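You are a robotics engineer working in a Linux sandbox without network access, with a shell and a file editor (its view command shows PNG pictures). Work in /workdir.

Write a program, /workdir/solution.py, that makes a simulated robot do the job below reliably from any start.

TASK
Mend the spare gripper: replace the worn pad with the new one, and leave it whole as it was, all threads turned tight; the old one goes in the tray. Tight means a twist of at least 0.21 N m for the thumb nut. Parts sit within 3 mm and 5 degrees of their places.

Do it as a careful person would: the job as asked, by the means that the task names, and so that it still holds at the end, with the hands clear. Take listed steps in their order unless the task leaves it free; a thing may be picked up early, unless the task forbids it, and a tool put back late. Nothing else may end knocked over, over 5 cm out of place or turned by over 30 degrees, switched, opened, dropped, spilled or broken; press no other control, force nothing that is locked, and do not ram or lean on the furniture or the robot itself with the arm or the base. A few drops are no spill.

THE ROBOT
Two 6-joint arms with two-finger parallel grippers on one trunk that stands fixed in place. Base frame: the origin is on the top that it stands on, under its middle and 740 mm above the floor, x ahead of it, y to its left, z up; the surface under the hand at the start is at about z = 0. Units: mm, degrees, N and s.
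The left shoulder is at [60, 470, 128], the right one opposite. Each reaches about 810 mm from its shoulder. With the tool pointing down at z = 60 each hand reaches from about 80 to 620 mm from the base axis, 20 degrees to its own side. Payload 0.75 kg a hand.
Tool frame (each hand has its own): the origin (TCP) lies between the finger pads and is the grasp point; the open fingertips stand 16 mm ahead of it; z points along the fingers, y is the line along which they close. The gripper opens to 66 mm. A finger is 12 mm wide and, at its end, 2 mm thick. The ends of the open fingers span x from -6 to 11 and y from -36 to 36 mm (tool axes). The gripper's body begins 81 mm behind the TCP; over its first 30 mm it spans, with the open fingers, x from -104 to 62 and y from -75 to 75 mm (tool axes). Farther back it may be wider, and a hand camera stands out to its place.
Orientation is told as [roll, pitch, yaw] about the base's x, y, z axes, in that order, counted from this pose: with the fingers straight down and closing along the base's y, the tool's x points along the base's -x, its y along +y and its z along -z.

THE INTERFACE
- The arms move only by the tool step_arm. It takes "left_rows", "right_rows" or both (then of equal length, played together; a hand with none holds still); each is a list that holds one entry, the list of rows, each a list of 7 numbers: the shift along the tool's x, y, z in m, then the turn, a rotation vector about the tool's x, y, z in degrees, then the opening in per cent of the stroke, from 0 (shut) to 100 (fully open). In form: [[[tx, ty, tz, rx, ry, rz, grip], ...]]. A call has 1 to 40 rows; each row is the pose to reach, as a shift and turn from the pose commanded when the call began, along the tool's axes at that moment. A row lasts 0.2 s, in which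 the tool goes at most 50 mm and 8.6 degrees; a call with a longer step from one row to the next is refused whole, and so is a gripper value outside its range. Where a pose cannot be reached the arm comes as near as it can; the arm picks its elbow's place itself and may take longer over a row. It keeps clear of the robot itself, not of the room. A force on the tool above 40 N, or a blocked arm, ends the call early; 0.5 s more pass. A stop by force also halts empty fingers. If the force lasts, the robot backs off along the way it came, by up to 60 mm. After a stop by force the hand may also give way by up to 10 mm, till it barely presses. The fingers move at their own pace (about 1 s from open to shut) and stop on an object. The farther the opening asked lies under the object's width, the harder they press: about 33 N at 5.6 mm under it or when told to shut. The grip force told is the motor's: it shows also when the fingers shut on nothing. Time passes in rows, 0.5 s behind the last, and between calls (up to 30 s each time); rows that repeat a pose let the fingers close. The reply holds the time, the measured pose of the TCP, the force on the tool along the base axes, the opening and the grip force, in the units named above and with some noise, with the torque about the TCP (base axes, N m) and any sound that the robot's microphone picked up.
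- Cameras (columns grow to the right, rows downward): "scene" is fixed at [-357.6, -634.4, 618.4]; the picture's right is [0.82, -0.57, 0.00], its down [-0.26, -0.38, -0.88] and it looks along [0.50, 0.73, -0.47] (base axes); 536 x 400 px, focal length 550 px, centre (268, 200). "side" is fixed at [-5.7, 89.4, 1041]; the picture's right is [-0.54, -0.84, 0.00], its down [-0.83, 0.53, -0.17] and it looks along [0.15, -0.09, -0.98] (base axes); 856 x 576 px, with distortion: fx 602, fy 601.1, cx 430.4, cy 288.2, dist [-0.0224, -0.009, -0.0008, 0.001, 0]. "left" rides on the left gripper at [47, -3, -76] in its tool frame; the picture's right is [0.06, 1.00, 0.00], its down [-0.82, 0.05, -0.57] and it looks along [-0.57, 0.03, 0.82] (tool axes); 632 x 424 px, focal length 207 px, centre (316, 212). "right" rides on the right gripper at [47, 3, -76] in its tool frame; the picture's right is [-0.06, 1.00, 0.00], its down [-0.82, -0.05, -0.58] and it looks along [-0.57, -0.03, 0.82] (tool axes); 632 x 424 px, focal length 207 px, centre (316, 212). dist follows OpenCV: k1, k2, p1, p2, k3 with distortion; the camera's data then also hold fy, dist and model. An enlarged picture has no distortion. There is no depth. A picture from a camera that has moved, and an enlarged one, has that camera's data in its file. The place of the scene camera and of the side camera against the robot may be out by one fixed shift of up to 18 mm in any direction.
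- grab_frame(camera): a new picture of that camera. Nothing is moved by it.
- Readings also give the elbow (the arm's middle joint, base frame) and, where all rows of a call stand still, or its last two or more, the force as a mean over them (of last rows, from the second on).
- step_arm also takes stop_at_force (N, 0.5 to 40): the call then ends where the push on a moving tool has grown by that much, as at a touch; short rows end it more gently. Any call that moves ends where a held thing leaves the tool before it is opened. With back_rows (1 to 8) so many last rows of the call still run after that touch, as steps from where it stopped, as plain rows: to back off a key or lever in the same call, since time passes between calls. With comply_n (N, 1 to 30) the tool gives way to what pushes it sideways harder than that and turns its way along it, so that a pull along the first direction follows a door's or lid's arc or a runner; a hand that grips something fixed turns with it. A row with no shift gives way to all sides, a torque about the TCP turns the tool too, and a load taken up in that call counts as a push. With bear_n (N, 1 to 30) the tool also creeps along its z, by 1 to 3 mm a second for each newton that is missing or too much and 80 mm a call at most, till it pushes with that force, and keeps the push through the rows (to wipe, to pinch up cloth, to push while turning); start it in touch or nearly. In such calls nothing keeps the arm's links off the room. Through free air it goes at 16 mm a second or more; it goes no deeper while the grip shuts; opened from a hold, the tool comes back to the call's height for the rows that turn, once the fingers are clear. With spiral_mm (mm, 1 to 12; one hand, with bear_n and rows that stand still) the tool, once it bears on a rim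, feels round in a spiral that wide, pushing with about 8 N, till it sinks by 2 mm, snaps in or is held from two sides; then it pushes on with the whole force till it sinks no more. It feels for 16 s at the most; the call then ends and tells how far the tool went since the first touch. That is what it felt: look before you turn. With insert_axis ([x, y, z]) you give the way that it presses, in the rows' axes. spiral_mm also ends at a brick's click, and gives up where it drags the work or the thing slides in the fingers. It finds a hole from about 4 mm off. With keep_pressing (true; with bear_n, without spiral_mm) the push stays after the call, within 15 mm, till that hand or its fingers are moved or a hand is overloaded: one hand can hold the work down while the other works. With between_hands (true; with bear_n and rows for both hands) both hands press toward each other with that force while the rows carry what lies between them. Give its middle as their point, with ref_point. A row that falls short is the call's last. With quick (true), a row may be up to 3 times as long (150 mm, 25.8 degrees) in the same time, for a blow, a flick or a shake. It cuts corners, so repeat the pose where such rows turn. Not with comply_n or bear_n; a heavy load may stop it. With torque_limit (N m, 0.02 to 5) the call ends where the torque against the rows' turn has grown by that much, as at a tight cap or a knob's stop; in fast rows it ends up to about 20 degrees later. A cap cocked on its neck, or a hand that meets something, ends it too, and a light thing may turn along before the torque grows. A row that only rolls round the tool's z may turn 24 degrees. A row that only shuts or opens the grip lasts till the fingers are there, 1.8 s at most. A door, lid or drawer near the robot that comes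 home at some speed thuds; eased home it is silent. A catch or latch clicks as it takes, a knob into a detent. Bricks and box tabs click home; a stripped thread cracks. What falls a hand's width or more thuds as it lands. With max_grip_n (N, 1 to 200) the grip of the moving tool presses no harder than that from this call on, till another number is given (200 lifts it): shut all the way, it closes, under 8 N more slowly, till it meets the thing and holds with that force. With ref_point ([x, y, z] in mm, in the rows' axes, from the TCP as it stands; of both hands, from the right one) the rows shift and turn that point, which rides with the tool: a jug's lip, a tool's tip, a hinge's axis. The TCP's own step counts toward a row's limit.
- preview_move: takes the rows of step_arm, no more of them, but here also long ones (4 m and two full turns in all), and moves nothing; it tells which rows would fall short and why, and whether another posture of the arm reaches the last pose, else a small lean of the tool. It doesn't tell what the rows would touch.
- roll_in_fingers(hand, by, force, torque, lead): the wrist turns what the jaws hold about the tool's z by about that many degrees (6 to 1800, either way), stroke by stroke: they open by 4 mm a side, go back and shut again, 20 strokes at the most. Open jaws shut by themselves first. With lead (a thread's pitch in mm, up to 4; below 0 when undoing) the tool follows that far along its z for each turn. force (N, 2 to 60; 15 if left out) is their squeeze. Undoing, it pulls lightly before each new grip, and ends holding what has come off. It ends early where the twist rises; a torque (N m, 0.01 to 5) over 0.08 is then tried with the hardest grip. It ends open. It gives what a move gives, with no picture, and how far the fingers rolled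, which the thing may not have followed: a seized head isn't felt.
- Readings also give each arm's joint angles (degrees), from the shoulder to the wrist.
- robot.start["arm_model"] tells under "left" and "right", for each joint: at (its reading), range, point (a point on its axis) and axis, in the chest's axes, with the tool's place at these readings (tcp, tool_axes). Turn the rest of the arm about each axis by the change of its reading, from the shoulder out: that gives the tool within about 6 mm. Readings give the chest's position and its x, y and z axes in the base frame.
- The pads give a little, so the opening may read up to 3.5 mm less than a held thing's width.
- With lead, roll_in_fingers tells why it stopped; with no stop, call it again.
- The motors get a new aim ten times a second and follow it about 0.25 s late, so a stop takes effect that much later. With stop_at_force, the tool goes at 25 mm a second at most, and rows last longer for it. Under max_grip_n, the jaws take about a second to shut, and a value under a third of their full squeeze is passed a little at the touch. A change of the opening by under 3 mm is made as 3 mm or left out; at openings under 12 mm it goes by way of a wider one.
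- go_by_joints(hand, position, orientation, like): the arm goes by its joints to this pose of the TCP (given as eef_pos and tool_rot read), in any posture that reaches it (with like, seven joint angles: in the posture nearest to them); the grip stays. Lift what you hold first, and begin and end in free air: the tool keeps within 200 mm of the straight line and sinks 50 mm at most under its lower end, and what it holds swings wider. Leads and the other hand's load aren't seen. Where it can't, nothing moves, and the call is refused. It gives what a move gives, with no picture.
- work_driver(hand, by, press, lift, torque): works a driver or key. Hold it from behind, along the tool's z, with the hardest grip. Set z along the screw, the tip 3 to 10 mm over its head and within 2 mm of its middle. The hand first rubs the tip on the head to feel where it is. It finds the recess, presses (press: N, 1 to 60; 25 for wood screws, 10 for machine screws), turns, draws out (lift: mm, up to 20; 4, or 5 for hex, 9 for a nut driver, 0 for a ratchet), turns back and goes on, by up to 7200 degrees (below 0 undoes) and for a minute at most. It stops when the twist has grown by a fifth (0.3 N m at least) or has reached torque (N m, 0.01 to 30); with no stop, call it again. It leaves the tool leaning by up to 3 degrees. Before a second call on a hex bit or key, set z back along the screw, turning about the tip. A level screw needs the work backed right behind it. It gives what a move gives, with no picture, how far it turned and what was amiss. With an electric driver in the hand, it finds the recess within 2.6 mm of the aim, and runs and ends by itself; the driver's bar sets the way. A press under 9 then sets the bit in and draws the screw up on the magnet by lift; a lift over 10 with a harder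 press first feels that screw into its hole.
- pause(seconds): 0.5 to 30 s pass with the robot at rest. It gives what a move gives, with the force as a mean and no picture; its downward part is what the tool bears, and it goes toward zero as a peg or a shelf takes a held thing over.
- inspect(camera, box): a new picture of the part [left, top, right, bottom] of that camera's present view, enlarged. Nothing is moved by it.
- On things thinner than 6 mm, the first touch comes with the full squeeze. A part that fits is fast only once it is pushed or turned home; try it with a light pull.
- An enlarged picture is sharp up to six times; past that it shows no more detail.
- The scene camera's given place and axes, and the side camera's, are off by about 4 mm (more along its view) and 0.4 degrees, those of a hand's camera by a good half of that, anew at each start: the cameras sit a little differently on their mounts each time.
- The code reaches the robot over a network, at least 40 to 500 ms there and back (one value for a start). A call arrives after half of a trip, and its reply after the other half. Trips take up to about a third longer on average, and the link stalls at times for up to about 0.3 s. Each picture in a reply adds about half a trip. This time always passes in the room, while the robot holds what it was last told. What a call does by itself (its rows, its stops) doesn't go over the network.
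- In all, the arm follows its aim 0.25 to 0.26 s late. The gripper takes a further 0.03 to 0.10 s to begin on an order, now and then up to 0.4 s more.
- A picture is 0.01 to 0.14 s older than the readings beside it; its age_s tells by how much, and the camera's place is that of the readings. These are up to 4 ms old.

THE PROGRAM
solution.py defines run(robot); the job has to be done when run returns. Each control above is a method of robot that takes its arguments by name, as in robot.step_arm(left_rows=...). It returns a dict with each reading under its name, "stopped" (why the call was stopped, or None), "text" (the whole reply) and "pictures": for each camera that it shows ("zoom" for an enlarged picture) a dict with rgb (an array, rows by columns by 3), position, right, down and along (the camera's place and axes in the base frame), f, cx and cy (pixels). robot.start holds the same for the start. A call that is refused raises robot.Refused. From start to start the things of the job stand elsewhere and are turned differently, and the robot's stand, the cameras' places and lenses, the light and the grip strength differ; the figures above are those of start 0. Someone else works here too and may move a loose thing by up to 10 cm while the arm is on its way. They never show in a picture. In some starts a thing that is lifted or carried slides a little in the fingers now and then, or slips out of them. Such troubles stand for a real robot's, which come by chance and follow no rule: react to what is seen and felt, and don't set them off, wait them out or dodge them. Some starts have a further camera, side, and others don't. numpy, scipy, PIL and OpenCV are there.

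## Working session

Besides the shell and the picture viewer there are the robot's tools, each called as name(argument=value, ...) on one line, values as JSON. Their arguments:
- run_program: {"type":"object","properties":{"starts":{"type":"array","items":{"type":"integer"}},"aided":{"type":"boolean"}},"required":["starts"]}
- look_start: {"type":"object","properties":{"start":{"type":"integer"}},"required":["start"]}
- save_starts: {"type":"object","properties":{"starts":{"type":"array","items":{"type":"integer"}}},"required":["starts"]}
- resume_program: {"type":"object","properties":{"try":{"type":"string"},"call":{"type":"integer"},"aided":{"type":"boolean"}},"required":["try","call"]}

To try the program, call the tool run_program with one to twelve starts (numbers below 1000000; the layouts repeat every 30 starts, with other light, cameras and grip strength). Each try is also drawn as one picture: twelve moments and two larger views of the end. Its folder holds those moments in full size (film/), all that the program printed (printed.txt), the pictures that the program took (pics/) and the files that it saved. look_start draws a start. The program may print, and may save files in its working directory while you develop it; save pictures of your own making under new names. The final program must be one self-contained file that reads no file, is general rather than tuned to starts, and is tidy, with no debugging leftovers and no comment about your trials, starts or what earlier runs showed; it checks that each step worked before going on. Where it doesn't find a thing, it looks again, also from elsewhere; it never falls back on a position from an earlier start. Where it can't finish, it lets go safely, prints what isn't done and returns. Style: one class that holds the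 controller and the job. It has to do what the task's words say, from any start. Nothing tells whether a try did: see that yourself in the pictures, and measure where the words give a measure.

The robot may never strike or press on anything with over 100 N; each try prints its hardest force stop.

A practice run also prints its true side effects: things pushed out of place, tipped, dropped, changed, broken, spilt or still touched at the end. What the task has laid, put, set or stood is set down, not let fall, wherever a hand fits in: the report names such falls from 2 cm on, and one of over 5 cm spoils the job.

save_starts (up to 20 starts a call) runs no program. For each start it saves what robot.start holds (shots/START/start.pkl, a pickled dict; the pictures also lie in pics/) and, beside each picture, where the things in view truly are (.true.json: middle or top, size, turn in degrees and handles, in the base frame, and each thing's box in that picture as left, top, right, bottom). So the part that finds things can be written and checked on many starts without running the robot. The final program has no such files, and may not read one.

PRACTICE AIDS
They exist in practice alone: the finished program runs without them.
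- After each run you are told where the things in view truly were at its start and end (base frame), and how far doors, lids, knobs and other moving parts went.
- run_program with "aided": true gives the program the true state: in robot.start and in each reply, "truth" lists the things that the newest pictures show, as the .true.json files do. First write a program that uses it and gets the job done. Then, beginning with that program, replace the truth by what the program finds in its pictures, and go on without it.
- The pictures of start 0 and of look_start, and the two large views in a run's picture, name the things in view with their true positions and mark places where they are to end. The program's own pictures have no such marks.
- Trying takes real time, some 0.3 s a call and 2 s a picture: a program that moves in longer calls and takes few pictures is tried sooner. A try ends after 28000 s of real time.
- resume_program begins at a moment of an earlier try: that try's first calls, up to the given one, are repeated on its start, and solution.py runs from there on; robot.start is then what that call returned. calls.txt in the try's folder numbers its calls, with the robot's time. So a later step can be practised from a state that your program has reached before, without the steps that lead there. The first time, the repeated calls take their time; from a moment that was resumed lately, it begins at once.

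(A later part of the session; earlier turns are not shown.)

```bash
cd /workdir && awk 'NR>1400' solution.py | head -c 29900
```

```text
        if tilt_of(T) < 170 and "body" in self.call("preview_move", **{hand + "_rows": [[row]]})["text"]:
            return self.way_to(hand, T @ pose((0, 0, -height)), 6)
        over = self.aloft(hand, T, T[2, 3] + height)
        return self.way_to(hand, raised(T, height) if over is None else over, 6)

    def lift(self, hand, height):
        self.run_free(hand, self.way_up(hand, height))

    def release(self, hand):
        name, in_hand = self.held.pop(hand)
        self.set_fingers(hand, finger_gap(name, inv(in_hand)) + 14)

    def hover(self, hand, T, height):
        """Carry the held part to above a pose."""
        goal = T @ inv(self.held[hand][1])
        over = self.aloft(hand, goal, goal[2, 3] + height)
        self.travel(hand, raised(goal, height) if over is None else over)

    def set_down(self, hand, T):
        """From above it, set the held part down at a pose."""
        name, sure = self.held[hand][0], self.sight_held(hand)
        goal, opening = T @ inv(self.held[hand][1]), self.now[hand + "_opening"]
        room = clearance(apply(goal, hand_points(opening)), self.obstacles())
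        if room < -2 or not clears_table(raised(goal, 5), opening):
            raise Trouble(f"the {name} has slid in the fingers")
        self.move(hand, raised(goal, 12 if sure else 35), 12)
        self.lower(hand, goal, 3.5)
        early = self.tool(hand)[2, 3] > goal[2, 3] + 8
        if sure and early and not self.balked:      # if it touches early again, it sits otherwise than it looks
            self.balked = True
            self.free &= np.linalg.norm((GROUND - middle_of(name, T))[:, :2], axis=1) > 25
            raise Trouble(f"something is in the way of the {name}")
        if sure and not early and (tilt_of(T) < 1 or name == "worn pad"):
            self.loose[name] = T
        self.release(hand)
        self.lift(hand, 50)

    def park(self, hand, T=None):
        """Set the held part down on the table, at T if that is still bare."""
        name, in_hand = self.held[hand]
        as_held = (self.tool(hand) @ in_hand)[:3, :3]
        for _ in range(3):
            for _, rest, turn in self.stances(name, inv(in_hand))[:6] + [(0, as_held, as_held)]:
                T = self.placing(hand, name, inv(in_hand), rest, turn) if T is None else T
            if T is None:
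                break
            self.hover(hand, T, 65)
            self.review(self.with_load(self.look(hand)))
            if clearance(apply(T @ inv(in_hand), self.bulk(hand)), self.obstacles()) > 3:
                return self.set_down(hand, T)
            T = None
        raise Trouble(f"there is no room on the table for the {name}")

    def fetch(self, name):
        """Go to a loose part and, if it is still there, pick it up or bring it into a better position for that."""
        if name == "nut" and self.on_stud(self.loose[name]):
            self.rise = np.clip(self.loose.pop(name)[2, 3] - PARTS[name]["seat"][2], 0, THREAD)
            self.on_rig.append(name)
            return self.undo_nut(self.main)
        known, (how, hand, hold, place) = self.loose[name], self.next_move(name)
        planned, stand = known @ hold, known @ hold @ pose((0, 0, -STANDOFF))
        self.opening[hand] = self.widest(name, stand, STROKE, 56, 46, 36, 24)
        with self.attempt(hand, planned):
            self.travel(hand, stand)
        self.visits += 1
        if not self.sight(hand, name):
            if self.visits < 3:
                return
            self.loose[name] = known    # it keeps being found here, but shows badly from this side
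        T, chosen = self.loose[name], hand
        if how != "grip" and np.linalg.norm(gap(T, known)) < 8:
            place = T @ inv(known) @ place
        else:
            how, chosen, hold, place = self.next_move(name)
        if chosen != hand or self.off_stand(hand, T @ hold) > 25:
            if self.visits > 3:
                self.vain.append((hand, planned))
            return
        self.visits = 0
        if how != "grip":
            return self.slide(hand, name, how, T @ hold, place @ hold)
        with self.attempt(hand, T @ hold):
            self.grip(hand, name, T, hold)
        self.pick_up(hand)
        if place is not None:
            self.park(hand, place)

    def slide(self, hand, name, how, start, end):
        """Push a part along with the shut fingers, or press them on it and drag it."""
        del self.loose[name]
        self.vain.append((hand, start))
        self.set_fingers(hand, 0)
        self.move(hand, start @ pose((0, 0, -15)), 8)
        self.follow(hand, self.way_to(hand, raised(start, 2 * (how == "drag")), 4), stop_at_force=15)
        if self.tool(hand)[2, 3] > start[2, 3] + 8:
            raise Trouble(f"the fingers met something on their way to the {name}")
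        if how == "drag":
            self.sink(hand, start[2, 3] - 10, 4)
            end = at_height(end, self.tool(hand)[2, 3])
            self.follow(hand, self.way_to(hand, end, 5), bear_n=5, insert_axis=self.down(hand))
        else:
            self.follow(hand, self.way_to(hand, end, 5), stop_at_force=20)
        self.lift(hand, 45)

    def on_stud(self, T):
        x, y, z = apply(inv(self.rig) @ T, (0, 0, 0)) - PARTS["nut"]["seat"]
        return np.hypot(x, y) < 4 and abs(z) < THREAD + 4 and tilt_of(T) < 10 and "keeper" in self.on_rig

    def search(self, name):
        """Look for a thing, first round the hand that moved last, then over the spare gripper and the whole table."""
        here, jaw, tried = self.tool(self.active)[:3, 3], apply(self.rig, JAW_MIDDLE), []
        near = [(hand, place + (0, -40 * side, 0), 90 * side, 230) for side in (1, -1)
                for hand, place in ((self.active, here), (self.main, jaw))]
        far = [(hand, T[:3, 3], yaw_of(T), T[2, 3])
               for pair in zip(*OUTLOOKS.values()) for hand, T in zip(HANDS, pair)]
        for hand, *outlook in near + far:
            if hand not in self.held:
                self.opening[hand] = STROKE
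            if not self.go_to(hand, self.over(hand, *outlook)):
                continue
            view = self.with_load(self.look(hand))
            if name == "tray" and self.note(name, [view]):
                return
            for place, _ in self.traces(view, name, 0.5) if name != "tray" else ():
                if all(np.linalg.norm(place - other) > 35 for other in tried):
                    tried.append(place)
                    if self.locate(hand, name, place):
                        return
        raise Trouble(f"the {name} was not found")

    def go_to(self, hand, goal):
        """Bring the hand to a pose, if there is one and a way to it; tells whether that worked."""
        path = None if goal is None else self.route(hand, goal)
        return path is not None and not (len(path) > 1 and self.follow(hand, path)[0])

    def go_home(self, hand):
        self.travel(hand, OUTLOOKS[hand][0])

    def visit_rig(self, hand, place):
        """Bring the tool to a pose in the spare gripper's frame; returns that frame as seen now, and the view."""
        self.travel(hand, self.rig @ place)
        rig, views = self.sight_rig(hand)
        self.gauge_joints(views[-1], rig)
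        view = self.posed(views[-1])
        return view["tool"] @ inv(views[-1]["tool"]) @ rig, view

    # ------------------------------------------------------------ the nut

    def wind(self, hand, angle):
        """Roll the wrist to an angle from the middle of its range."""
        self.roll(hand, angle - self.aim[hand][5] * self.roll_sign(hand))

    def nut_pose(self, rig):
        return raised(rig @ pose(PARTS["nut"]["seat"]), self.rise)

    def reach_nut(self, hand):
        """Put the open fingers round the nut on its stud; returns the spare gripper's frame."""
        hold = self.nut_pose(np.eye(4)) @ grasp("nut")
        self.opening[hand] = 44
        rig, _ = self.visit_rig(hand, raised(hold, 25))
        self.settle(hand, raised(rig @ hold, 22), side=2, height=4, lean=1.5)
        self.move(hand, rig @ hold, 5)
        return rig

    def grip_nut(self, hand, rig, angle):
        """Grip the nut on its stud afresh, with the wrist at an angle."""
        self.set_fingers(hand, 42)
        self.wind(hand, angle)
        self.settle(hand, self.nut_pose(rig) @ grasp("nut", yaw_of(inv(rig) @ self.tool(hand))), side=1.5)
        self.close_on(hand, "nut", 30)

    def turn_nut(self, hand, by, step, **options):
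        """Turn the gripped nut, clockwise for more than 0; returns why the turn was stopped, or None."""
        before = self.angles(hand)[5]
        stopped = self.roll(hand, by, step, **options)
        turns = (self.angles(hand)[5] - before) * self.roll_sign(hand) / 360
        self.rise = min(self.rise - turns * PITCH, THREAD)
        return stopped

    def comes_free(self, hand):
        """Pull lightly on what is gripped, and tell whether it follows."""
        aim, T = self.aim[hand], self.tool(hand)
        self.follow(hand, self.way_to(hand, raised(T, 4), 4))
        if self.bearing(hand) > -5 and self.tool(hand)[2, 3] > T[2, 3] + 1:
            return True
        self.play(hand, [aim])
        return False

    def undo_nut(self, hand):
        self.visit_rig(hand, downward((-20, 20, 200), 50))
        rig = self.reach_nut(hand)
        for _ in range(14):
            self.grip_nut(hand, rig, SWEEP / 2)
            in_hand = inv(self.tool(hand)) @ self.nut_pose(rig)
            self.turn_nut(hand, -SWEEP, 24)
            if self.rise > THREAD - 2 and self.comes_free(hand):
                self.carry(hand, "nut", self.tool(hand) @ in_hand)
                return self.lift(hand, 30)
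        raise Trouble("the nut does not come off")

    def start_nut(self, hand):
        """Set the held nut on the stud, and turn it until the thread holds it."""
        self.travel(hand, self.rig @ downward((0, 0, 150), 90))
        self.wind(hand, -SWEEP / 2)
        in_hand = self.held[hand][1]
        self.held[hand] = "nut", in_hand @ level((0, 0, 0), -yaw_of(inv(self.rig) @ self.tool(hand) @ in_hand))
        goal = self.line_up(hand)
        self.sink(hand, goal[2, 3] + THREAD - 4, 6)
        if self.tool(hand)[2, 3] < goal[2, 3] + THREAD - 4:
            raise Trouble("the nut has missed the stud")
        self.rise = THREAD
        if self.turn_nut(hand, SWEEP, 12, torque_limit=0.15) or self.comes_free(hand):
            self.wind(hand, -SWEEP / 2)
            raise Trouble("the nut has not taken the thread")
        self.release(hand)
        self.on_rig.append("nut")
        self.lift(hand, 25)

    def tighten_nut(self, hand):
        rig, drags, jams = self.reach_nut(hand), [], 0
        for _ in range(12):
            self.grip_nut(hand, rig, -SWEEP / 2)
            if not self.turn_nut(hand, SWEEP, 12, torque_limit=0.12):
                drags.append(self.now[hand + "_moment"][2])
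            elif self.rise > 2.5:
                jams += 1
            elif (torque := self.twist_home(hand, rig, np.clip(np.median(drags or [0]), 0.08, 0.2))) > TIGHT:
                self.set_fingers(hand, 44)
                self.lift(hand, 30)
                self.rise = 0.0
                self.check_seat(hand, "nut")
                self.torque = torque
                return
            self.rise = max(self.rise, 0)
            if jams > 2:
                break
        self.on_rig.remove("nut")
        raise Trouble("the nut does not run down and get tight")

    def twist_home(self, hand, rig, drag):
        """Turn the nut on in small steps; returns the twist that it has taken, less the wrist's own drag."""
        self.grip_nut(hand, rig, -SWEEP / 4)
        twists = [-drag]
        for _ in range(16):
            self.turn_nut(hand, 2.5, 2.5)
            twists.append(self.now[hand + "_moment"][2] - drag)
            if np.mean(twists[-2:]) > FIRM:
                return np.mean(twists[-2:])
        return np.median(twists[-5:])

    # ------------------------------------------------------------ the other steps

    def survey(self):
        """Look the table over, and gauge the cameras and arms on the way."""
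        views = []
        for hand in HANDS:
            self.go_home(hand)
            self.gain[hand] *= white_balance(self.look(hand))
        for hand in ("right", "left"):
            for k, outlook in enumerate(OUTLOOKS[hand]):
                sighted = any(sighting[0] == hand for sighting in self.sightings)
                if k > 2 and sighted and hand in self.gauged:
                    break
                self.travel(hand, outlook)
                if hand not in self.gauged:
                    self.gauge_camera(hand)
                views.append(self.look(hand))
                rig = self.find_rig(views[-1]) if hand in self.gauged else None
                if rig is not None:
                    self.gauge_joints(views[-1], rig)
        if len({sighting[0] for sighting in self.sightings}) < 2:
            raise Trouble("the spare gripper was not found")
        self.main = self.nearest(self.rig[:3, 3])
        views = [self.posed(view) for view in views]
        self.free = np.any([on_ground(view, colour_mask(view, "table"), GROUND) for view in views], axis=0)
        self.leaflet = self.find_leaflet(views)
        for name in ("tray", "new pad"):
            self.note(name, views)

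    def take_off(self, name):
        """Lift the keeper or a pad off the jaw."""
        seat = pose(PARTS[name]["seat"])
        grips = [(hand, hold) for hand, hold in self.grips(name, self.rig @ seat, 0.5) if abs(hold[0, 1]) > 0.9]
        if not grips:
            raise Trouble(f"the {name} is out of reach")
        hand, hold = min(grips, key=lambda grip: (not self.suits(grip[0], name, grip[1]), grip[0] != self.main))
        self.opening[hand] = finger_gap(name, hold) + 16
        rig, _ = self.visit_rig(hand, seat @ hold @ pose((0, 0, -37)))
        self.grip(hand, name, rig @ seat, hold)
        self.pick_up(hand)

    def sight_tray(self, hand):
        """Look at the tray from above."""
        for y, yaw, height in ((-5, 90, 190), (10, 90, 240), (5, -90, 190), (-5, 90, 190)):
            if "tray" not in self.loose:
                self.search("tray")
            before = self.loose["tray"][:3, 3]
            if self.go_to(hand, self.over(hand, before + (0, y, 0), yaw, height)) and self.sight(hand, "tray"):
                if np.linalg.norm(self.loose["tray"][:3, 3] - before) < 45:
                    return
        raise Trouble("the tray is not to be seen")

    def discard(self, hand):
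        """Set the held worn pad down in the tray."""
        T = None
        if "tray" not in self.loose or self.suits(hand, "worn pad", inv(self.held[hand][1])):
            self.sight_tray(hand)
            T = self.tray_place(hand, inv(self.held[hand][1]))
        if T is None:
            return self.park(hand)
        self.hover(hand, T, 60)
        self.set_down(hand, T)
        self.check_tray(hand)

    def in_tray(self, place):
        return "tray" in self.loose and (np.abs(apply(inv(self.loose["tray"]), place)) < (56, 46, 45)).all()

    def binned(self):
        return "worn pad" in self.loose and self.in_tray(middle_of("worn pad", self.loose["worn pad"]))

    def check_tray(self, hand):
        """Look whether the worn pad is in the tray."""
        self.opening[hand] = STROKE
        self.sight_tray(hand)
        if not any(self.in_tray(place) for place, _ in self.traces(self.look(hand), "worn pad", 0.5)):
            self.loose.pop("worn pad", None)
            raise Trouble("the worn pad does not show in the tray")

    def line_up(self, hand):
        """Bring the held part just above its place on the jaw; returns the tool's pose with the part at its seat."""
        name, in_hand = self.held[hand]
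        part, seat = PARTS[name], pose(PARTS[name]["seat"])
        rig, _ = self.visit_rig(hand, raised(seat, part["entry"] + 12) @ inv(in_hand))
        if not self.sight_held(hand) or not self.suits(hand, name, inv(self.held[hand][1])):
            raise Trouble(f"the {name} has slid in the fingers")
        in_hand = self.held[hand][1]
        goal = rig @ seat @ inv(in_hand)
        self.move(hand, raised(goal, part["entry"] + 4), 4)
        self.settle(hand, raised(goal, part["entry"] + 4), apply(in_hand, part["nose"]), side=0.45, height=2)
        return goal

    def put_on(self, hand):
        """Slide the held pad or keeper down to its seat."""
        name = self.held[hand][0]
        goal = self.line_up(hand)
        inside = goal[2, 3] + PARTS[name]["entry"] - 4
        self.sink(hand, inside, 8, goal, apply(self.held[hand][1], PARTS[name]["nose"]))
        caught = self.tool(hand)[2, 3] > inside + 1
        if caught:
            self.send(hand, np.zeros((5, 6)), self.aim[hand], bear_n=8, spiral_mm=3, insert_axis=self.down(hand))
        if self.tool(hand)[2, 3] < inside + 2:
            self.lower(hand, goal, 7)
        if self.tool(hand)[2, 3] > goal[2, 3] + 5:
            raise Trouble(f"the {name} does not go down to its seat")
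        self.release(hand)
        if caught:      # only the free arm shows where the spiral has left its aim
            self.take_up(hand)
        self.on_rig.append(name)
        self.lift(hand, 40)
        self.check_seat(hand, name)

    def check_seat(self, hand, name):
        """Look whether the part that was put on last is at its seat; if not, it has to be found anew."""
        for hand, place in ((hand, inv(self.rig) @ self.tool(hand)), (self.main, downward((10, 30, 160), 90))):
            with suppress(Trouble):
                rig, view = self.visit_rig(hand, place)
                if self.at_seat(view, rig, name):
                    return
        self.on_rig.remove(name)
        raise Trouble(f"the {name} is not at its seat")

    # ------------------------------------------------------------ the job

    def step(self):
        """Do what the state of the work asks for next; returns whether the job is done."""
        stripped = "worn pad" not in self.on_rig
        missing = [name for name in ("new pad", "keeper", "nut") if name not in self.on_rig]
        lost = [name for name in reversed(PARTS) if name not in self.on_rig and name not in self.loose]
        in_way = [name for name, T in self.loose.items() if middle_of(name, T)[2] > 50
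                  or name not in ("tray", "worn pad") and self.in_tray(middle_of(name, T))]
        if self.free is None:
            self.survey()
        elif self.held:
            (hand, (name, in_hand)), = self.held.items()
            self.tries += 1
            if self.tries % 4 == 0:     # after three failures with one grasp, the part is put down and taken afresh
                self.park(hand)
            elif name == "worn pad":
                self.discard(hand)
            elif not (stripped and name == missing[0] and self.sure and self.suits(hand, name, inv(in_hand))):
                self.park(hand)
            elif name == "nut":
                self.start_nut(hand)
            else:
                self.put_on(hand)
        elif lost:
            self.search(lost[0])
        elif in_way:
            self.fetch(max(in_way, key=lambda name: middle_of(name, self.loose[name])[2]))
        elif not stripped:
            self.undo_nut(self.main) if "nut" in self.on_rig else self.take_off(self.on_rig[-1])
        elif not self.binned():
            self.fetch("worn pad")
        elif missing:
            self.fetch(missing[0])
        elif self.torque < TIGHT:
            self.tighten_nut(self.main)
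        else:
            self.check_tray(self.nearest(self.loose["tray"][:3, 3]))
            return True
        return False

    def recover(self):
        """After a step has failed: find out whether the hand still holds its part, and get it clear."""
        hand = self.active
        if hand in self.held:
            self.set_fingers(hand, 0)
        elif self.opening[hand] < STROKE:
            self.set_fingers(hand, min(max(self.now[hand + "_opening"] + 12, self.opening[hand]), STROKE))
        if self.tool(hand)[2, 3] < 180:
            self.lift(hand, 45)

    def work(self):
        troubles, upset = [], False
        for _ in range(150):
            try:
                if upset:
                    upset = False
                    self.recover()
                if self.step():
                    return
            except Trouble as trouble:
                troubles, upset = troubles + [str(trouble)], True
                if len(troubles) > 30 or troubles[-8:].count(troubles[-1]) == 8 and "slipped" not in troubles[-1]:
                    raise
                print(f"Trying again: {trouble}.")
        raise Trouble("too many steps were needed")

    def let_go(self, hand):
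        """Set down what the hand still holds: on a bare spot, or else on whatever is under it."""
        with suppress(Trouble):
            self.recover()
            if hand in self.held:
                self.park(hand)
        if hand in self.held:
            self.lower(hand, at_height(self.tool(hand), 20), 3.5)
            self.release(hand)
            self.lift(hand, 50)

    def undone(self):
        return (["the worn pad is not in the tray"] * (not self.binned())
                + [f"the {name} is not on the jaw" for name in ("new pad", "keeper", "nut") if name not in self.on_rig]
                + ["the nut has not been tightened"] * (self.torque < TIGHT))

    def run(self):
        try:
            self.work()
            print(f"The new pad is in, the nut is tight ({self.torque:.2f} N m) and the worn pad is in the tray.")
        except Trouble as trouble:
            with suppress(Trouble):
                self.let_go(next(iter(self.held), self.active))
            print(f"Stopped, because {trouble}. Not done: {'; '.join(self.undone()) or 'the last check'}.")
        for hand in HANDS:
            with suppress(Trouble):
                self.go_home(hand)


def run(robot):
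    Mender(robot).run()
```

run_program(starts=[285,286,287,288,289,290,291,292,293,294,295,296])

```text
start 285: the program ran to its end; ended at 592 s after 345 calls; force stops 0; side effects: none; picture: runs/061_start285/film.png
truly, at the start (base frame, mm): finger pad middle [270.0, 124.0, 88.0], turned 90.0 degrees; pad keeper middle [270.0, 162.0, 93.0], turned 90.0 degrees; new pad middle [147.0, 136.0, 26.0], turned -134.0 degrees; pad keeper middle [270.0, -22.0, 93.0], turned -90.0 degrees; thumb nut middle [270.0, 168.0, 107.0], turned -90.0 degrees; thumb nut middle [270.0, -28.0, 107.0], turned -90.0 degrees; worn pad middle [270.0, 16.0, 88.0], turned -90.0 degrees; scrap tray top [155.0, -194.0, 4.0], turned -119.0 degrees; tray middle [155.0, -194.0, 15.0], turned -119.0 degrees; leaflet middle [572.0, 40.0, 133.0], turned -79.0 degrees; work gloves middle [602.0, 509.0, 13.0], turned -102.0 degrees
truly, at the end (base frame, mm): finger pad middle [270.0, 124.0, 88.0], turned 90.0 degrees; pad keeper middle [270.0, 162.0, 93.0], turned 90.0 degrees; new pad middle [270.0, 15.0, 88.0], turned -90.0 degrees; pad keeper middle [270.0, -22.0, 93.0], turned -90.0 degrees; thumb nut middle [270.0, 168.0, 107.0], turned -90.0 degrees; thumb nut middle [270.0, -28.0, 107.0], turned 131.0 degrees; worn pad middle [159.0, -196.0, 30.0], turned -28.0 degrees; scrap tray top [155.0, -194.0, 4.0], turned -119.0 degrees; tray middle [155.0, -194.0, 15.0], turned -119.0 degrees
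The new pad is in, the nut is tight (0.32 N m) and the worn pad is in the tray.

start 286: the program ran to its end; ended at 568 s after 328 calls; force stops 0; side effects: none; picture: runs/061_start286/film.png
truly, at the start (base frame, mm): finger pad middle [270.0, 74.0, 88.0], turned 90.0 degrees; pad keeper middle [270.0, 112.0, 93.0], turned 90.0 degrees; new pad middle [215.0, 257.0, 26.0], turned 124.0 degrees; pad keeper middle [270.0, -72.0, 93.0], turned -90.0 degrees; thumb nut middle [270.0, 118.0, 107.0], turned -90.0 degrees; thumb nut middle [270.0, -78.0, 107.0], turned -90.0 degrees; worn pad middle [270.0, -34.0, 88.0], turned -90.0 degrees; scrap tray top [265.0, -289.0, 4.0], turned -72.0 degrees; tray middle [265.0, -289.0, 15.0], turned -72.0 degrees; leaflet middle [572.0, -35.0, 133.0], turned -94.0 degrees
truly, at the end (base frame, mm): finger pad middle [270.0, 74.0, 88.0], turned 90.0 degrees; pad keeper middle [270.0, 112.0, 93.0], turned 90.0 degrees; new pad middle [270.0, -35.0, 88.0], turned -90.0 degrees; pad keeper middle [270.0, -72.0, 93.0], turned -90.0 degrees; thumb nut middle [270.0, 118.0, 107.0], turned -90.0 degrees; thumb nut middle [270.0, -78.0, 107.0], turned -65.0 degrees; worn pad middle [270.0, -285.0, 30.0], turned 19.0 degrees; scrap tray top [265.0, -289.0, 4.0], turned -72.0 degrees; tray middle [265.0, -289.0, 15.0], turned -72.0 degrees
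The new pad is in, the nut is tight (0.30 N m) and the worn pad is in the tray.

start 287: the program ran to its end; ended at 529 s after 325 calls; force stops 0; side effects: none; picture: runs/061_start287/film.png
truly, at the start (base frame, mm): finger pad middle [270.0, 124.0, 88.0], turned 90.0 degrees; pad keeper middle [270.0, 162.0, 93.0], turned 90.0 degrees; new pad middle [351.0, 5.0, 26.0], turned 169.0 degrees; pad keeper middle [270.0, -22.0, 93.0], turned -90.0 degrees; thumb nut middle [270.0, 168.0, 107.0], turned -90.0 degrees; thumb nut middle [270.0, -28.0, 107.0], turned -90.0 degrees; worn pad middle [270.0, 16.0, 88.0], turned -90.0 degrees; scrap tray top [163.0, -220.0, 4.0], turned -104.0 degrees; leaflet middle [501.0, 7.0, 133.0], turned -89.0 degrees; tray middle [163.0, -220.0, 15.0], turned -104.0 degrees
truly, at the end (base frame, mm): finger pad middle [270.0, 124.0, 88.0], turned 90.0 degrees; pad keeper middle [270.0, 162.0, 93.0], turned 90.0 degrees; new pad middle [270.0, 16.0, 88.0], turned -90.0 degrees; pad keeper middle [270.0, -22.0, 93.0], turned -90.0 degrees; thumb nut middle [270.0, 168.0, 107.0], turned -90.0 degrees; thumb nut middle [270.0, -28.0, 107.0], turned -152.0 degrees; worn pad middle [169.0, -220.0, 30.0], turned -15.0 degrees; scrap tray top [163.0, -220.0, 4.0], turned -104.0 degrees; tray middle [163.0, -220.0, 15.0], turned -104.0 degrees
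The new pad is in, the nut is tight (0.34 N m) and the worn pad is in the tray.

start 288: the program ran to its end; ended at 613 s after 356 calls; force stops 0; side effects: none; picture: runs/061_start288/film.png
truly, at the start (base frame, mm): finger pad middle [320.0, 124.0, 88.0], turned 90.0 degrees; pad keeper middle [320.0, 162.0, 93.0], turned 90.0 degrees; new pad middle [417.0, 67.0, 26.0], turned 180.0 degrees; pad keeper middle [320.0, -22.0, 93.0], turned -90.0 degrees; thumb nut middle [320.0, 168.0, 107.0], turned -90.0 degrees; thumb nut middle [320.0, -28.0, 107.0], turned -90.0 degrees; worn pad middle [320.0, 16.0, 88.0], turned -90.0 degrees; scrap tray top [278.0, -216.0, 4.0], turned -126.0 degrees; tray middle [278.0, -216.0, 15.0], turned -126.0 degrees; leaflet middle [637.0, 96.0, 133.0], turned -86.0 degrees
truly, at the end (base frame, mm): finger pad middle [320.0, 124.0, 88.0], turned 90.0 degrees; pad keeper middle [320.0, 162.0, 93.0], turned 90.0 degrees; new pad middle [320.0, 15.0, 88.0], turned -90.0 degrees; pad keeper middle [320.0, -22.0, 93.0], turned -90.0 degrees; thumb nut middle [320.0, 168.0, 107.0], turned -90.0 degrees; thumb nut middle [320.0, -28.0, 107.0], turned -64.0 degrees; worn pad middle [274.0, -212.0, 30.0], turned 144.0 degrees; scrap tray top [278.0, -216.0, 4.0], turned -126.0 degrees; tray middle [278.0, -216.0, 15.0], turned -126.0 degrees
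The new pad is in, the nut is tight (0.32 N m) and the worn pad is in the tray.

start 289: the program ran to its end; ended at 604 s after 323 calls; force stops 0; side effects: none; picture: runs/061_start289/film.png
truly, at the start (base frame, mm): finger pad middle [170.0, 74.0, 88.0], turned 90.0 degrees; pad keeper middle [170.0, 112.0, 93.0], turned 90.0 degrees; new pad middle [70.0, 147.0, 26.0], turned 55.0 degrees; pad keeper middle [170.0, -72.0, 93.0], turned -90.0 degrees; thumb nut middle [170.0, 118.0, 107.0], turned -90.0 degrees; thumb nut middle [170.0, -78.0, 107.0], turned -90.0 degrees; worn pad middle [170.0, -34.0, 88.0], turned -90.0 degrees; scrap tray top [228.0, -249.0, 4.0], turned -97.0 degrees; leaflet middle [478.0, -67.0, 133.0], turned -84.0 degrees; tray middle [228.0, -249.0, 15.0], turned -97.0 degrees; work gloves middle [502.0, 459.0, 13.0], turned -102.0 degrees
truly, at the end (base frame, mm): finger pad middle [170.0, 74.0, 88.0], turned 90.0 degrees; pad keeper middle [170.0, 112.0, 93.0], turned 90.0 degrees; new pad middle [170.0, -35.0, 88.0], turned -90.0 degrees; pad keeper middle [170.0, -72.0, 93.0], turned -90.0 degrees; thumb nut middle [170.0, 118.0, 107.0], turned -90.0 degrees; thumb nut middle [170.0, -78.0, 107.0], turned -41.0 degrees; worn pad middle [231.0, -248.0, 30.0], turned -6.0 degrees; scrap tray top [228.0, -249.0, 4.0], turned -97.0 degrees; tray middle [228.0, -249.0, 15.0], turned -97.0 degrees; work gloves middle [502.0, 459.0, 13.0], turned -102.0 degrees; leaflet middle [478.0, -67.0, 133.0], turned -84.0 degrees
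The new pad is in, the nut is tight (0.30 N m) and the worn pad is in the tray.

start 290: the program ran to its end; ended at 606 s after 367 calls; force stops 0; side effects: none; picture: runs/061_start290/film.png
truly, at the start (base frame, mm): finger pad middle [270.0, 124.0, 88.0], turned 90.0 degrees; pad keeper middle [270.0, 162.0, 93.0], turned 90.0 degrees; new pad middle [184.0, 48.0, 26.0], turned -61.0 degrees; pad keeper middle [270.0, -22.0, 93.0], turned -90.0 degrees; thumb nut middle [270.0, 168.0, 107.0], turned -90.0 degrees; thumb nut middle [270.0, -28.0, 107.0], turned -90.0 degrees; worn pad middle [270.0, 16.0, 88.0], turned -90.0 degrees; scrap tray top [335.0, -215.0, 4.0], turned -81.0 degrees; tray middle [335.0, -215.0, 15.0], turned -81.0 degrees; leaflet middle [565.0, 114.0, 133.0], turned -78.0 degrees
truly, at the end (base frame, mm): finger pad middle [270.0, 124.0, 88.0], turned 90.0 degrees; pad keeper middle [270.0, 162.0, 93.0], turned 90.0 degrees; new pad middle [270.0, 15.0, 88.0], turned -90.0 degrees; pad keeper middle [270.0, -22.0, 93.0], turned -90.0 degrees; thumb nut middle [270.0, 168.0, 107.0], turned -90.0 degrees; thumb nut middle [270.0, -28.0, 107.0], turned -59.0 degrees; worn pad middle [339.0, -212.0, 30.0], turned 9.0 degrees; scrap tray top [335.0, -215.0, 4.0], turned -81.0 degrees; tray middle [335.0, -215.0, 15.0], turned -81.0 degrees
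The new pad is in, the nut is tight (0.33 N m) and the worn pad is in the tray.

start 291: the program ran to its end; ended at 634 s after 330 calls; force stops 0; side effects: none; picture: runs/061_start291/film.png
truly, at the start (base frame, mm): finger pad middle [270.0, 74.0, 88.0], turned 90.0 degrees; pad keeper middle [270.0, 112.0, 93.0], turned 90.0 degrees; new pad middle [125.0, 282.0, 26.0], turned 20.0 degrees; pad keeper middle [270.0, -72.0, 93.0], turned -90.0 degrees; thumb nut middle [270.0, 118.0, 107.0], turned -90.0 degrees; thumb nut middle [270.0, -78.0, 107.0], turned -90.0 degrees; worn pad middle [270.0, -34.0, 88.0], turned -90.0 degrees; scrap tray top [268.0, -224.0, 4.0], turned -88.0 degrees; leaflet middle [457.0, -12.0, 133.0], turned -86.0 degrees; tray middle [268.0, -224.0, 15.0], turned -88.0 degrees; work gloves middle [602.0, 459.0, 13.0], turned -102.0 degrees
truly, at the end (base frame, mm): finger pad middle [270.0, 74.0, 88.0], turned 90.0 degrees; pad keeper middle [270.0, 112.0, 93.0], turned 90.0 degrees; new pad middle [270.0, -34.0, 88.0], turned -90.0 degrees; pad keeper middle [270.0, -72.0, 93.0], turned -90.0 degrees; thumb nut middle [270.0, 118.0, 107.0], turned -90.0 degrees; thumb nut middle [270.0, -78.0, 107.0], turned 167.0 degrees; worn pad middle [272.0, -224.0, 30.0], turned 2.0 degrees; scrap tray top [268.0, -224.0, 4.0], turned -88.0 degrees; tray middle [268.0, -224.0, 15.0], turned -88.0 degrees
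The new pad is in, the nut is tight (0.32 N m) and the worn pad is in the tray.

start 292: the program ran to its end; ended at 517 s after 313 calls; force stops 0; side effects: none; picture: runs/061_start292/film.png
truly, at the start (base frame, mm): finger pad middle [220.0, 74.0, 88.0], turned 90.0 degrees; pad keeper middle [220.0, 112.0, 93.0], turned 90.0 degrees; new pad middle [275.0, 224.0, 26.0], turned -124.0 degrees; pad keeper middle [220.0, -72.0, 93.0], turned -90.0 degrees; thumb nut middle [220.0, 118.0, 107.0], turned -90.0 degrees; thumb nut middle [220.0, -78.0, 107.0], turned -90.0 degrees; worn pad middle [220.0, -34.0, 88.0], turned -90.0 degrees; scrap tray top [223.0, -275.0, 4.0], turned -72.0 degrees; leaflet middle [466.0, -45.0, 133.0], turned -78.0 degrees; tray middle [223.0, -275.0, 15.0], turned -72.0 degrees
truly, at the end (base frame, mm): finger pad middle [220.0, 74.0, 88.0], turned 90.0 degrees; pad keeper middle [220.0, 112.0, 93.0], turned 90.0 degrees; new pad middle [220.0, -35.0, 88.0], turned -90.0 degrees; pad keeper middle [220.0, -72.0, 93.0], turned -90.0 degrees; thumb nut middle [220.0, 118.0, 107.0], turned -90.0 degrees; thumb nut middle [220.0, -78.0, 107.0], turned -56.0 degrees; worn pad middle [226.0, -272.0, 30.0], turned 18.0 degrees; scrap tray top [223.0, -275.0, 4.0], turned -72.0 degrees; tray middle [223.0, -275.0, 15.0], turned -72.0 degrees
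The new pad is in, the nut is tight (0.34 N m) and the worn pad is in the tray.

start 293: the program ran to its end; ended at 516 s after 316 calls; force stops 0; side effects: none; picture: runs/061_start293/film.png
truly, at the start (base frame, mm): finger pad middle [220.0, 74.0, 88.0], turned 90.0 degrees; pad keeper middle [220.0, 112.0, 93.0], turned 90.0 degrees; new pad middle [254.0, 256.0, 26.0], turned 156.0 degrees; pad keeper middle [220.0, -72.0, 93.0], turned -90.0 degrees; thumb nut middle [220.0, 118.0, 107.0], turned -90.0 degrees; thumb nut middle [220.0, -78.0, 107.0], turned -90.0 degrees; worn pad middle [220.0, -34.0, 88.0], turned -90.0 degrees; scrap tray top [256.0, -242.0, 4.0], turned -112.0 degrees; leaflet middle [493.0, -7.0, 133.0], turned -105.0 degrees; tray middle [256.0, -242.0, 15.0], turned -112.0 degrees
truly, at the end (base frame, mm): finger pad middle [220.0, 74.0, 88.0], turned 90.0 degrees; pad keeper middle [220.0, 112.0, 93.0], turned 90.0 degrees; new pad middle [220.0, -35.0, 88.0], turned -90.0 degrees; pad keeper middle [220.0, -72.0, 93.0], turned -90.0 degrees; thumb nut middle [220.0, 118.0, 107.0], turned -90.0 degrees; thumb nut middle [220.0, -78.0, 107.0], turned -56.0 degrees; worn pad middle [259.0, -244.0, 30.0], turned -22.0 degrees; scrap tray top [256.0, -242.0, 4.0], turned -112.0 degrees; tray middle [256.0, -242.0, 15.0], turned -112.0 degrees
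The new pad is in, the nut is tight (0.34 N m) and the worn pad is in the tray.

start 294: the program ran to its end; ended at 636 s after 319 calls; force stops 0; side effects: none; picture: runs/061_start294/film.png
truly, at the start (base frame, mm): finger pad middle [270.0, 74.0, 88.0], turned 90.0 degrees; pad keeper middle [270.0, 112.0, 93.0], turned 90.0 degrees; new pad middle [353.0, -84.0, 26.0], turned 173.0 degrees; pad keeper middle [270.0, -72.0, 93.0], turned -90.0 degrees; thumb nut middle [270.0, 118.0, 107.0], turned -90.0 degrees; thumb nut middle [270.0, -78.0, 107.0], turned -90.0 degrees; worn pad middle [270.0, -34.0, 88.0], turned -90.0 degrees; scrap tray top [155.0, -234.0, 4.0], turned -102.0 degrees; tray middle [155.0, -234.0, 15.0], turned -102.0 degrees; leaflet middle [564.0, 56.0, 133.0], turned -98.0 degrees
truly, at the end (base frame, mm): finger pad middle [270.0, 74.0, 88.0], turned 90.0 degrees; pad keeper middle [270.0, 112.0, 93.0], turned 90.0 degrees; new pad middle [270.0, -35.0, 88.0], turned -90.0 degrees; pad keeper middle [270.0, -72.0, 93.0], turned -90.0 degrees; thumb nut middle [270.0, 118.0, 107.0], turned -90.0 degrees; thumb nut middle [270.0, -78.0, 107.0], turned 114.0 degrees; worn pad middle [161.0, -234.0, 30.0], turned -12.0 degrees; scrap tray top [155.0, -234.0, 4.0], turned -102.0 degrees; tray middle [155.0, -234.0, 15.0], turned -102.0 degrees
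The new pad is in, the nut is tight (0.35 N m) and the worn pad is in the tray.

start 295: the program ran to its end; ended at 587 s after 349 calls; force stops 0; side effects: none; picture: runs/061_start295/film.png
truly, at the start (base frame, mm): finger pad middle [270.0, 24.0, 88.0], turned 90.0 degrees; pad keeper middle [270.0, 62.0, 93.0], turned 90.0 degrees; new pad middle [200.0, 182.0, 26.0], turned 144.0 degrees; pad keeper middle [270.0, -122.0, 93.0], turned -90.0 degrees; thumb nut middle [270.0, 68.0, 107.0], turned -90.0 degrees; thumb nut middle [270.0, -128.0, 107.0], turned -90.0 degrees; worn pad middle [270.0, -84.0, 88.0], turned -90.0 degrees; scrap tray top [190.0, -258.0, 4.0], turned -99.0 degrees; leaflet middle [553.0, -78.0, 133.0], turned -87.0 degrees; tray middle [190.0, -258.0, 15.0], turned -99.0 degrees
truly, at the end (base frame, mm): finger pad middle [270.0, 24.0, 88.0], turned 90.0 degrees; pad keeper middle [270.0, 62.0, 93.0], turned 90.0 degrees; new pad middle [270.0, -84.0, 88.0], turned -90.0 degrees; pad keeper middle [270.0, -122.0, 93.0], turned -90.0 degrees; thumb nut middle [270.0, 68.0, 107.0], turned -90.0 degrees; thumb nut middle [270.0, -128.0, 107.0], turned -65.0 degrees; worn pad middle [195.0, -258.0, 30.0], turned -11.0 degrees; scrap tray top [190.0, -258.0, 4.0], turned -99.0 degrees; tray middle [190.0, -258.0, 15.0], turned -99.0 degrees
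The new pad is in, the nut is tight (0.31 N m) and the worn pad is in the tray.

start 296: the program ran to its end; ended at 690 s after 361 calls; force stops 0; side effects: none; picture: runs/061_start296/film.png
truly, at the start (base frame, mm): finger pad middle [270.0, 74.0, 88.0], turned 90.0 degrees; pad keeper middle [270.0, 112.0, 93.0], turned 90.0 degrees; new pad middle [145.0, 111.0, 26.0], turned -116.0 degrees; pad keeper middle [270.0, -72.0, 93.0], turned -90.0 degrees; thumb nut middle [270.0, 118.0, 107.0], turned -90.0 degrees; thumb nut middle [270.0, -78.0, 107.0], turned -90.0 degrees; worn pad middle [270.0, -34.0, 88.0], turned -90.0 degrees; scrap tray top [266.0, -256.0, 4.0], turned -116.0 degrees; leaflet middle [560.0, -27.0, 133.0], turned -83.0 degrees; tray middle [266.0, -256.0, 15.0], turned -116.0 degrees
truly, at the end (base frame, mm): finger pad middle [270.0, 74.0, 88.0], turned 90.0 degrees; pad keeper middle [270.0, 112.0, 93.0], turned 90.0 degrees; new pad middle [270.0, -34.0, 88.0], turned -90.0 degrees; pad keeper middle [270.0, -72.0, 93.0], turned -90.0 degrees; thumb nut middle [270.0, 118.0, 107.0], turned -90.0 degrees; thumb nut middle [270.0, -78.0, 107.0], turned -167.0 degrees; worn pad middle [270.0, -258.0, 30.0], turned -27.0 degrees; scrap tray top [266.0, -256.0, 4.0], turned -116.0 degrees; tray middle [266.0, -256.0, 15.0], turned -116.0 degrees
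Trying again: the keeper has slipped out of the fingers.
The new pad is in, the nut is tight (0.30 N m) and the worn pad is in the tray.
```

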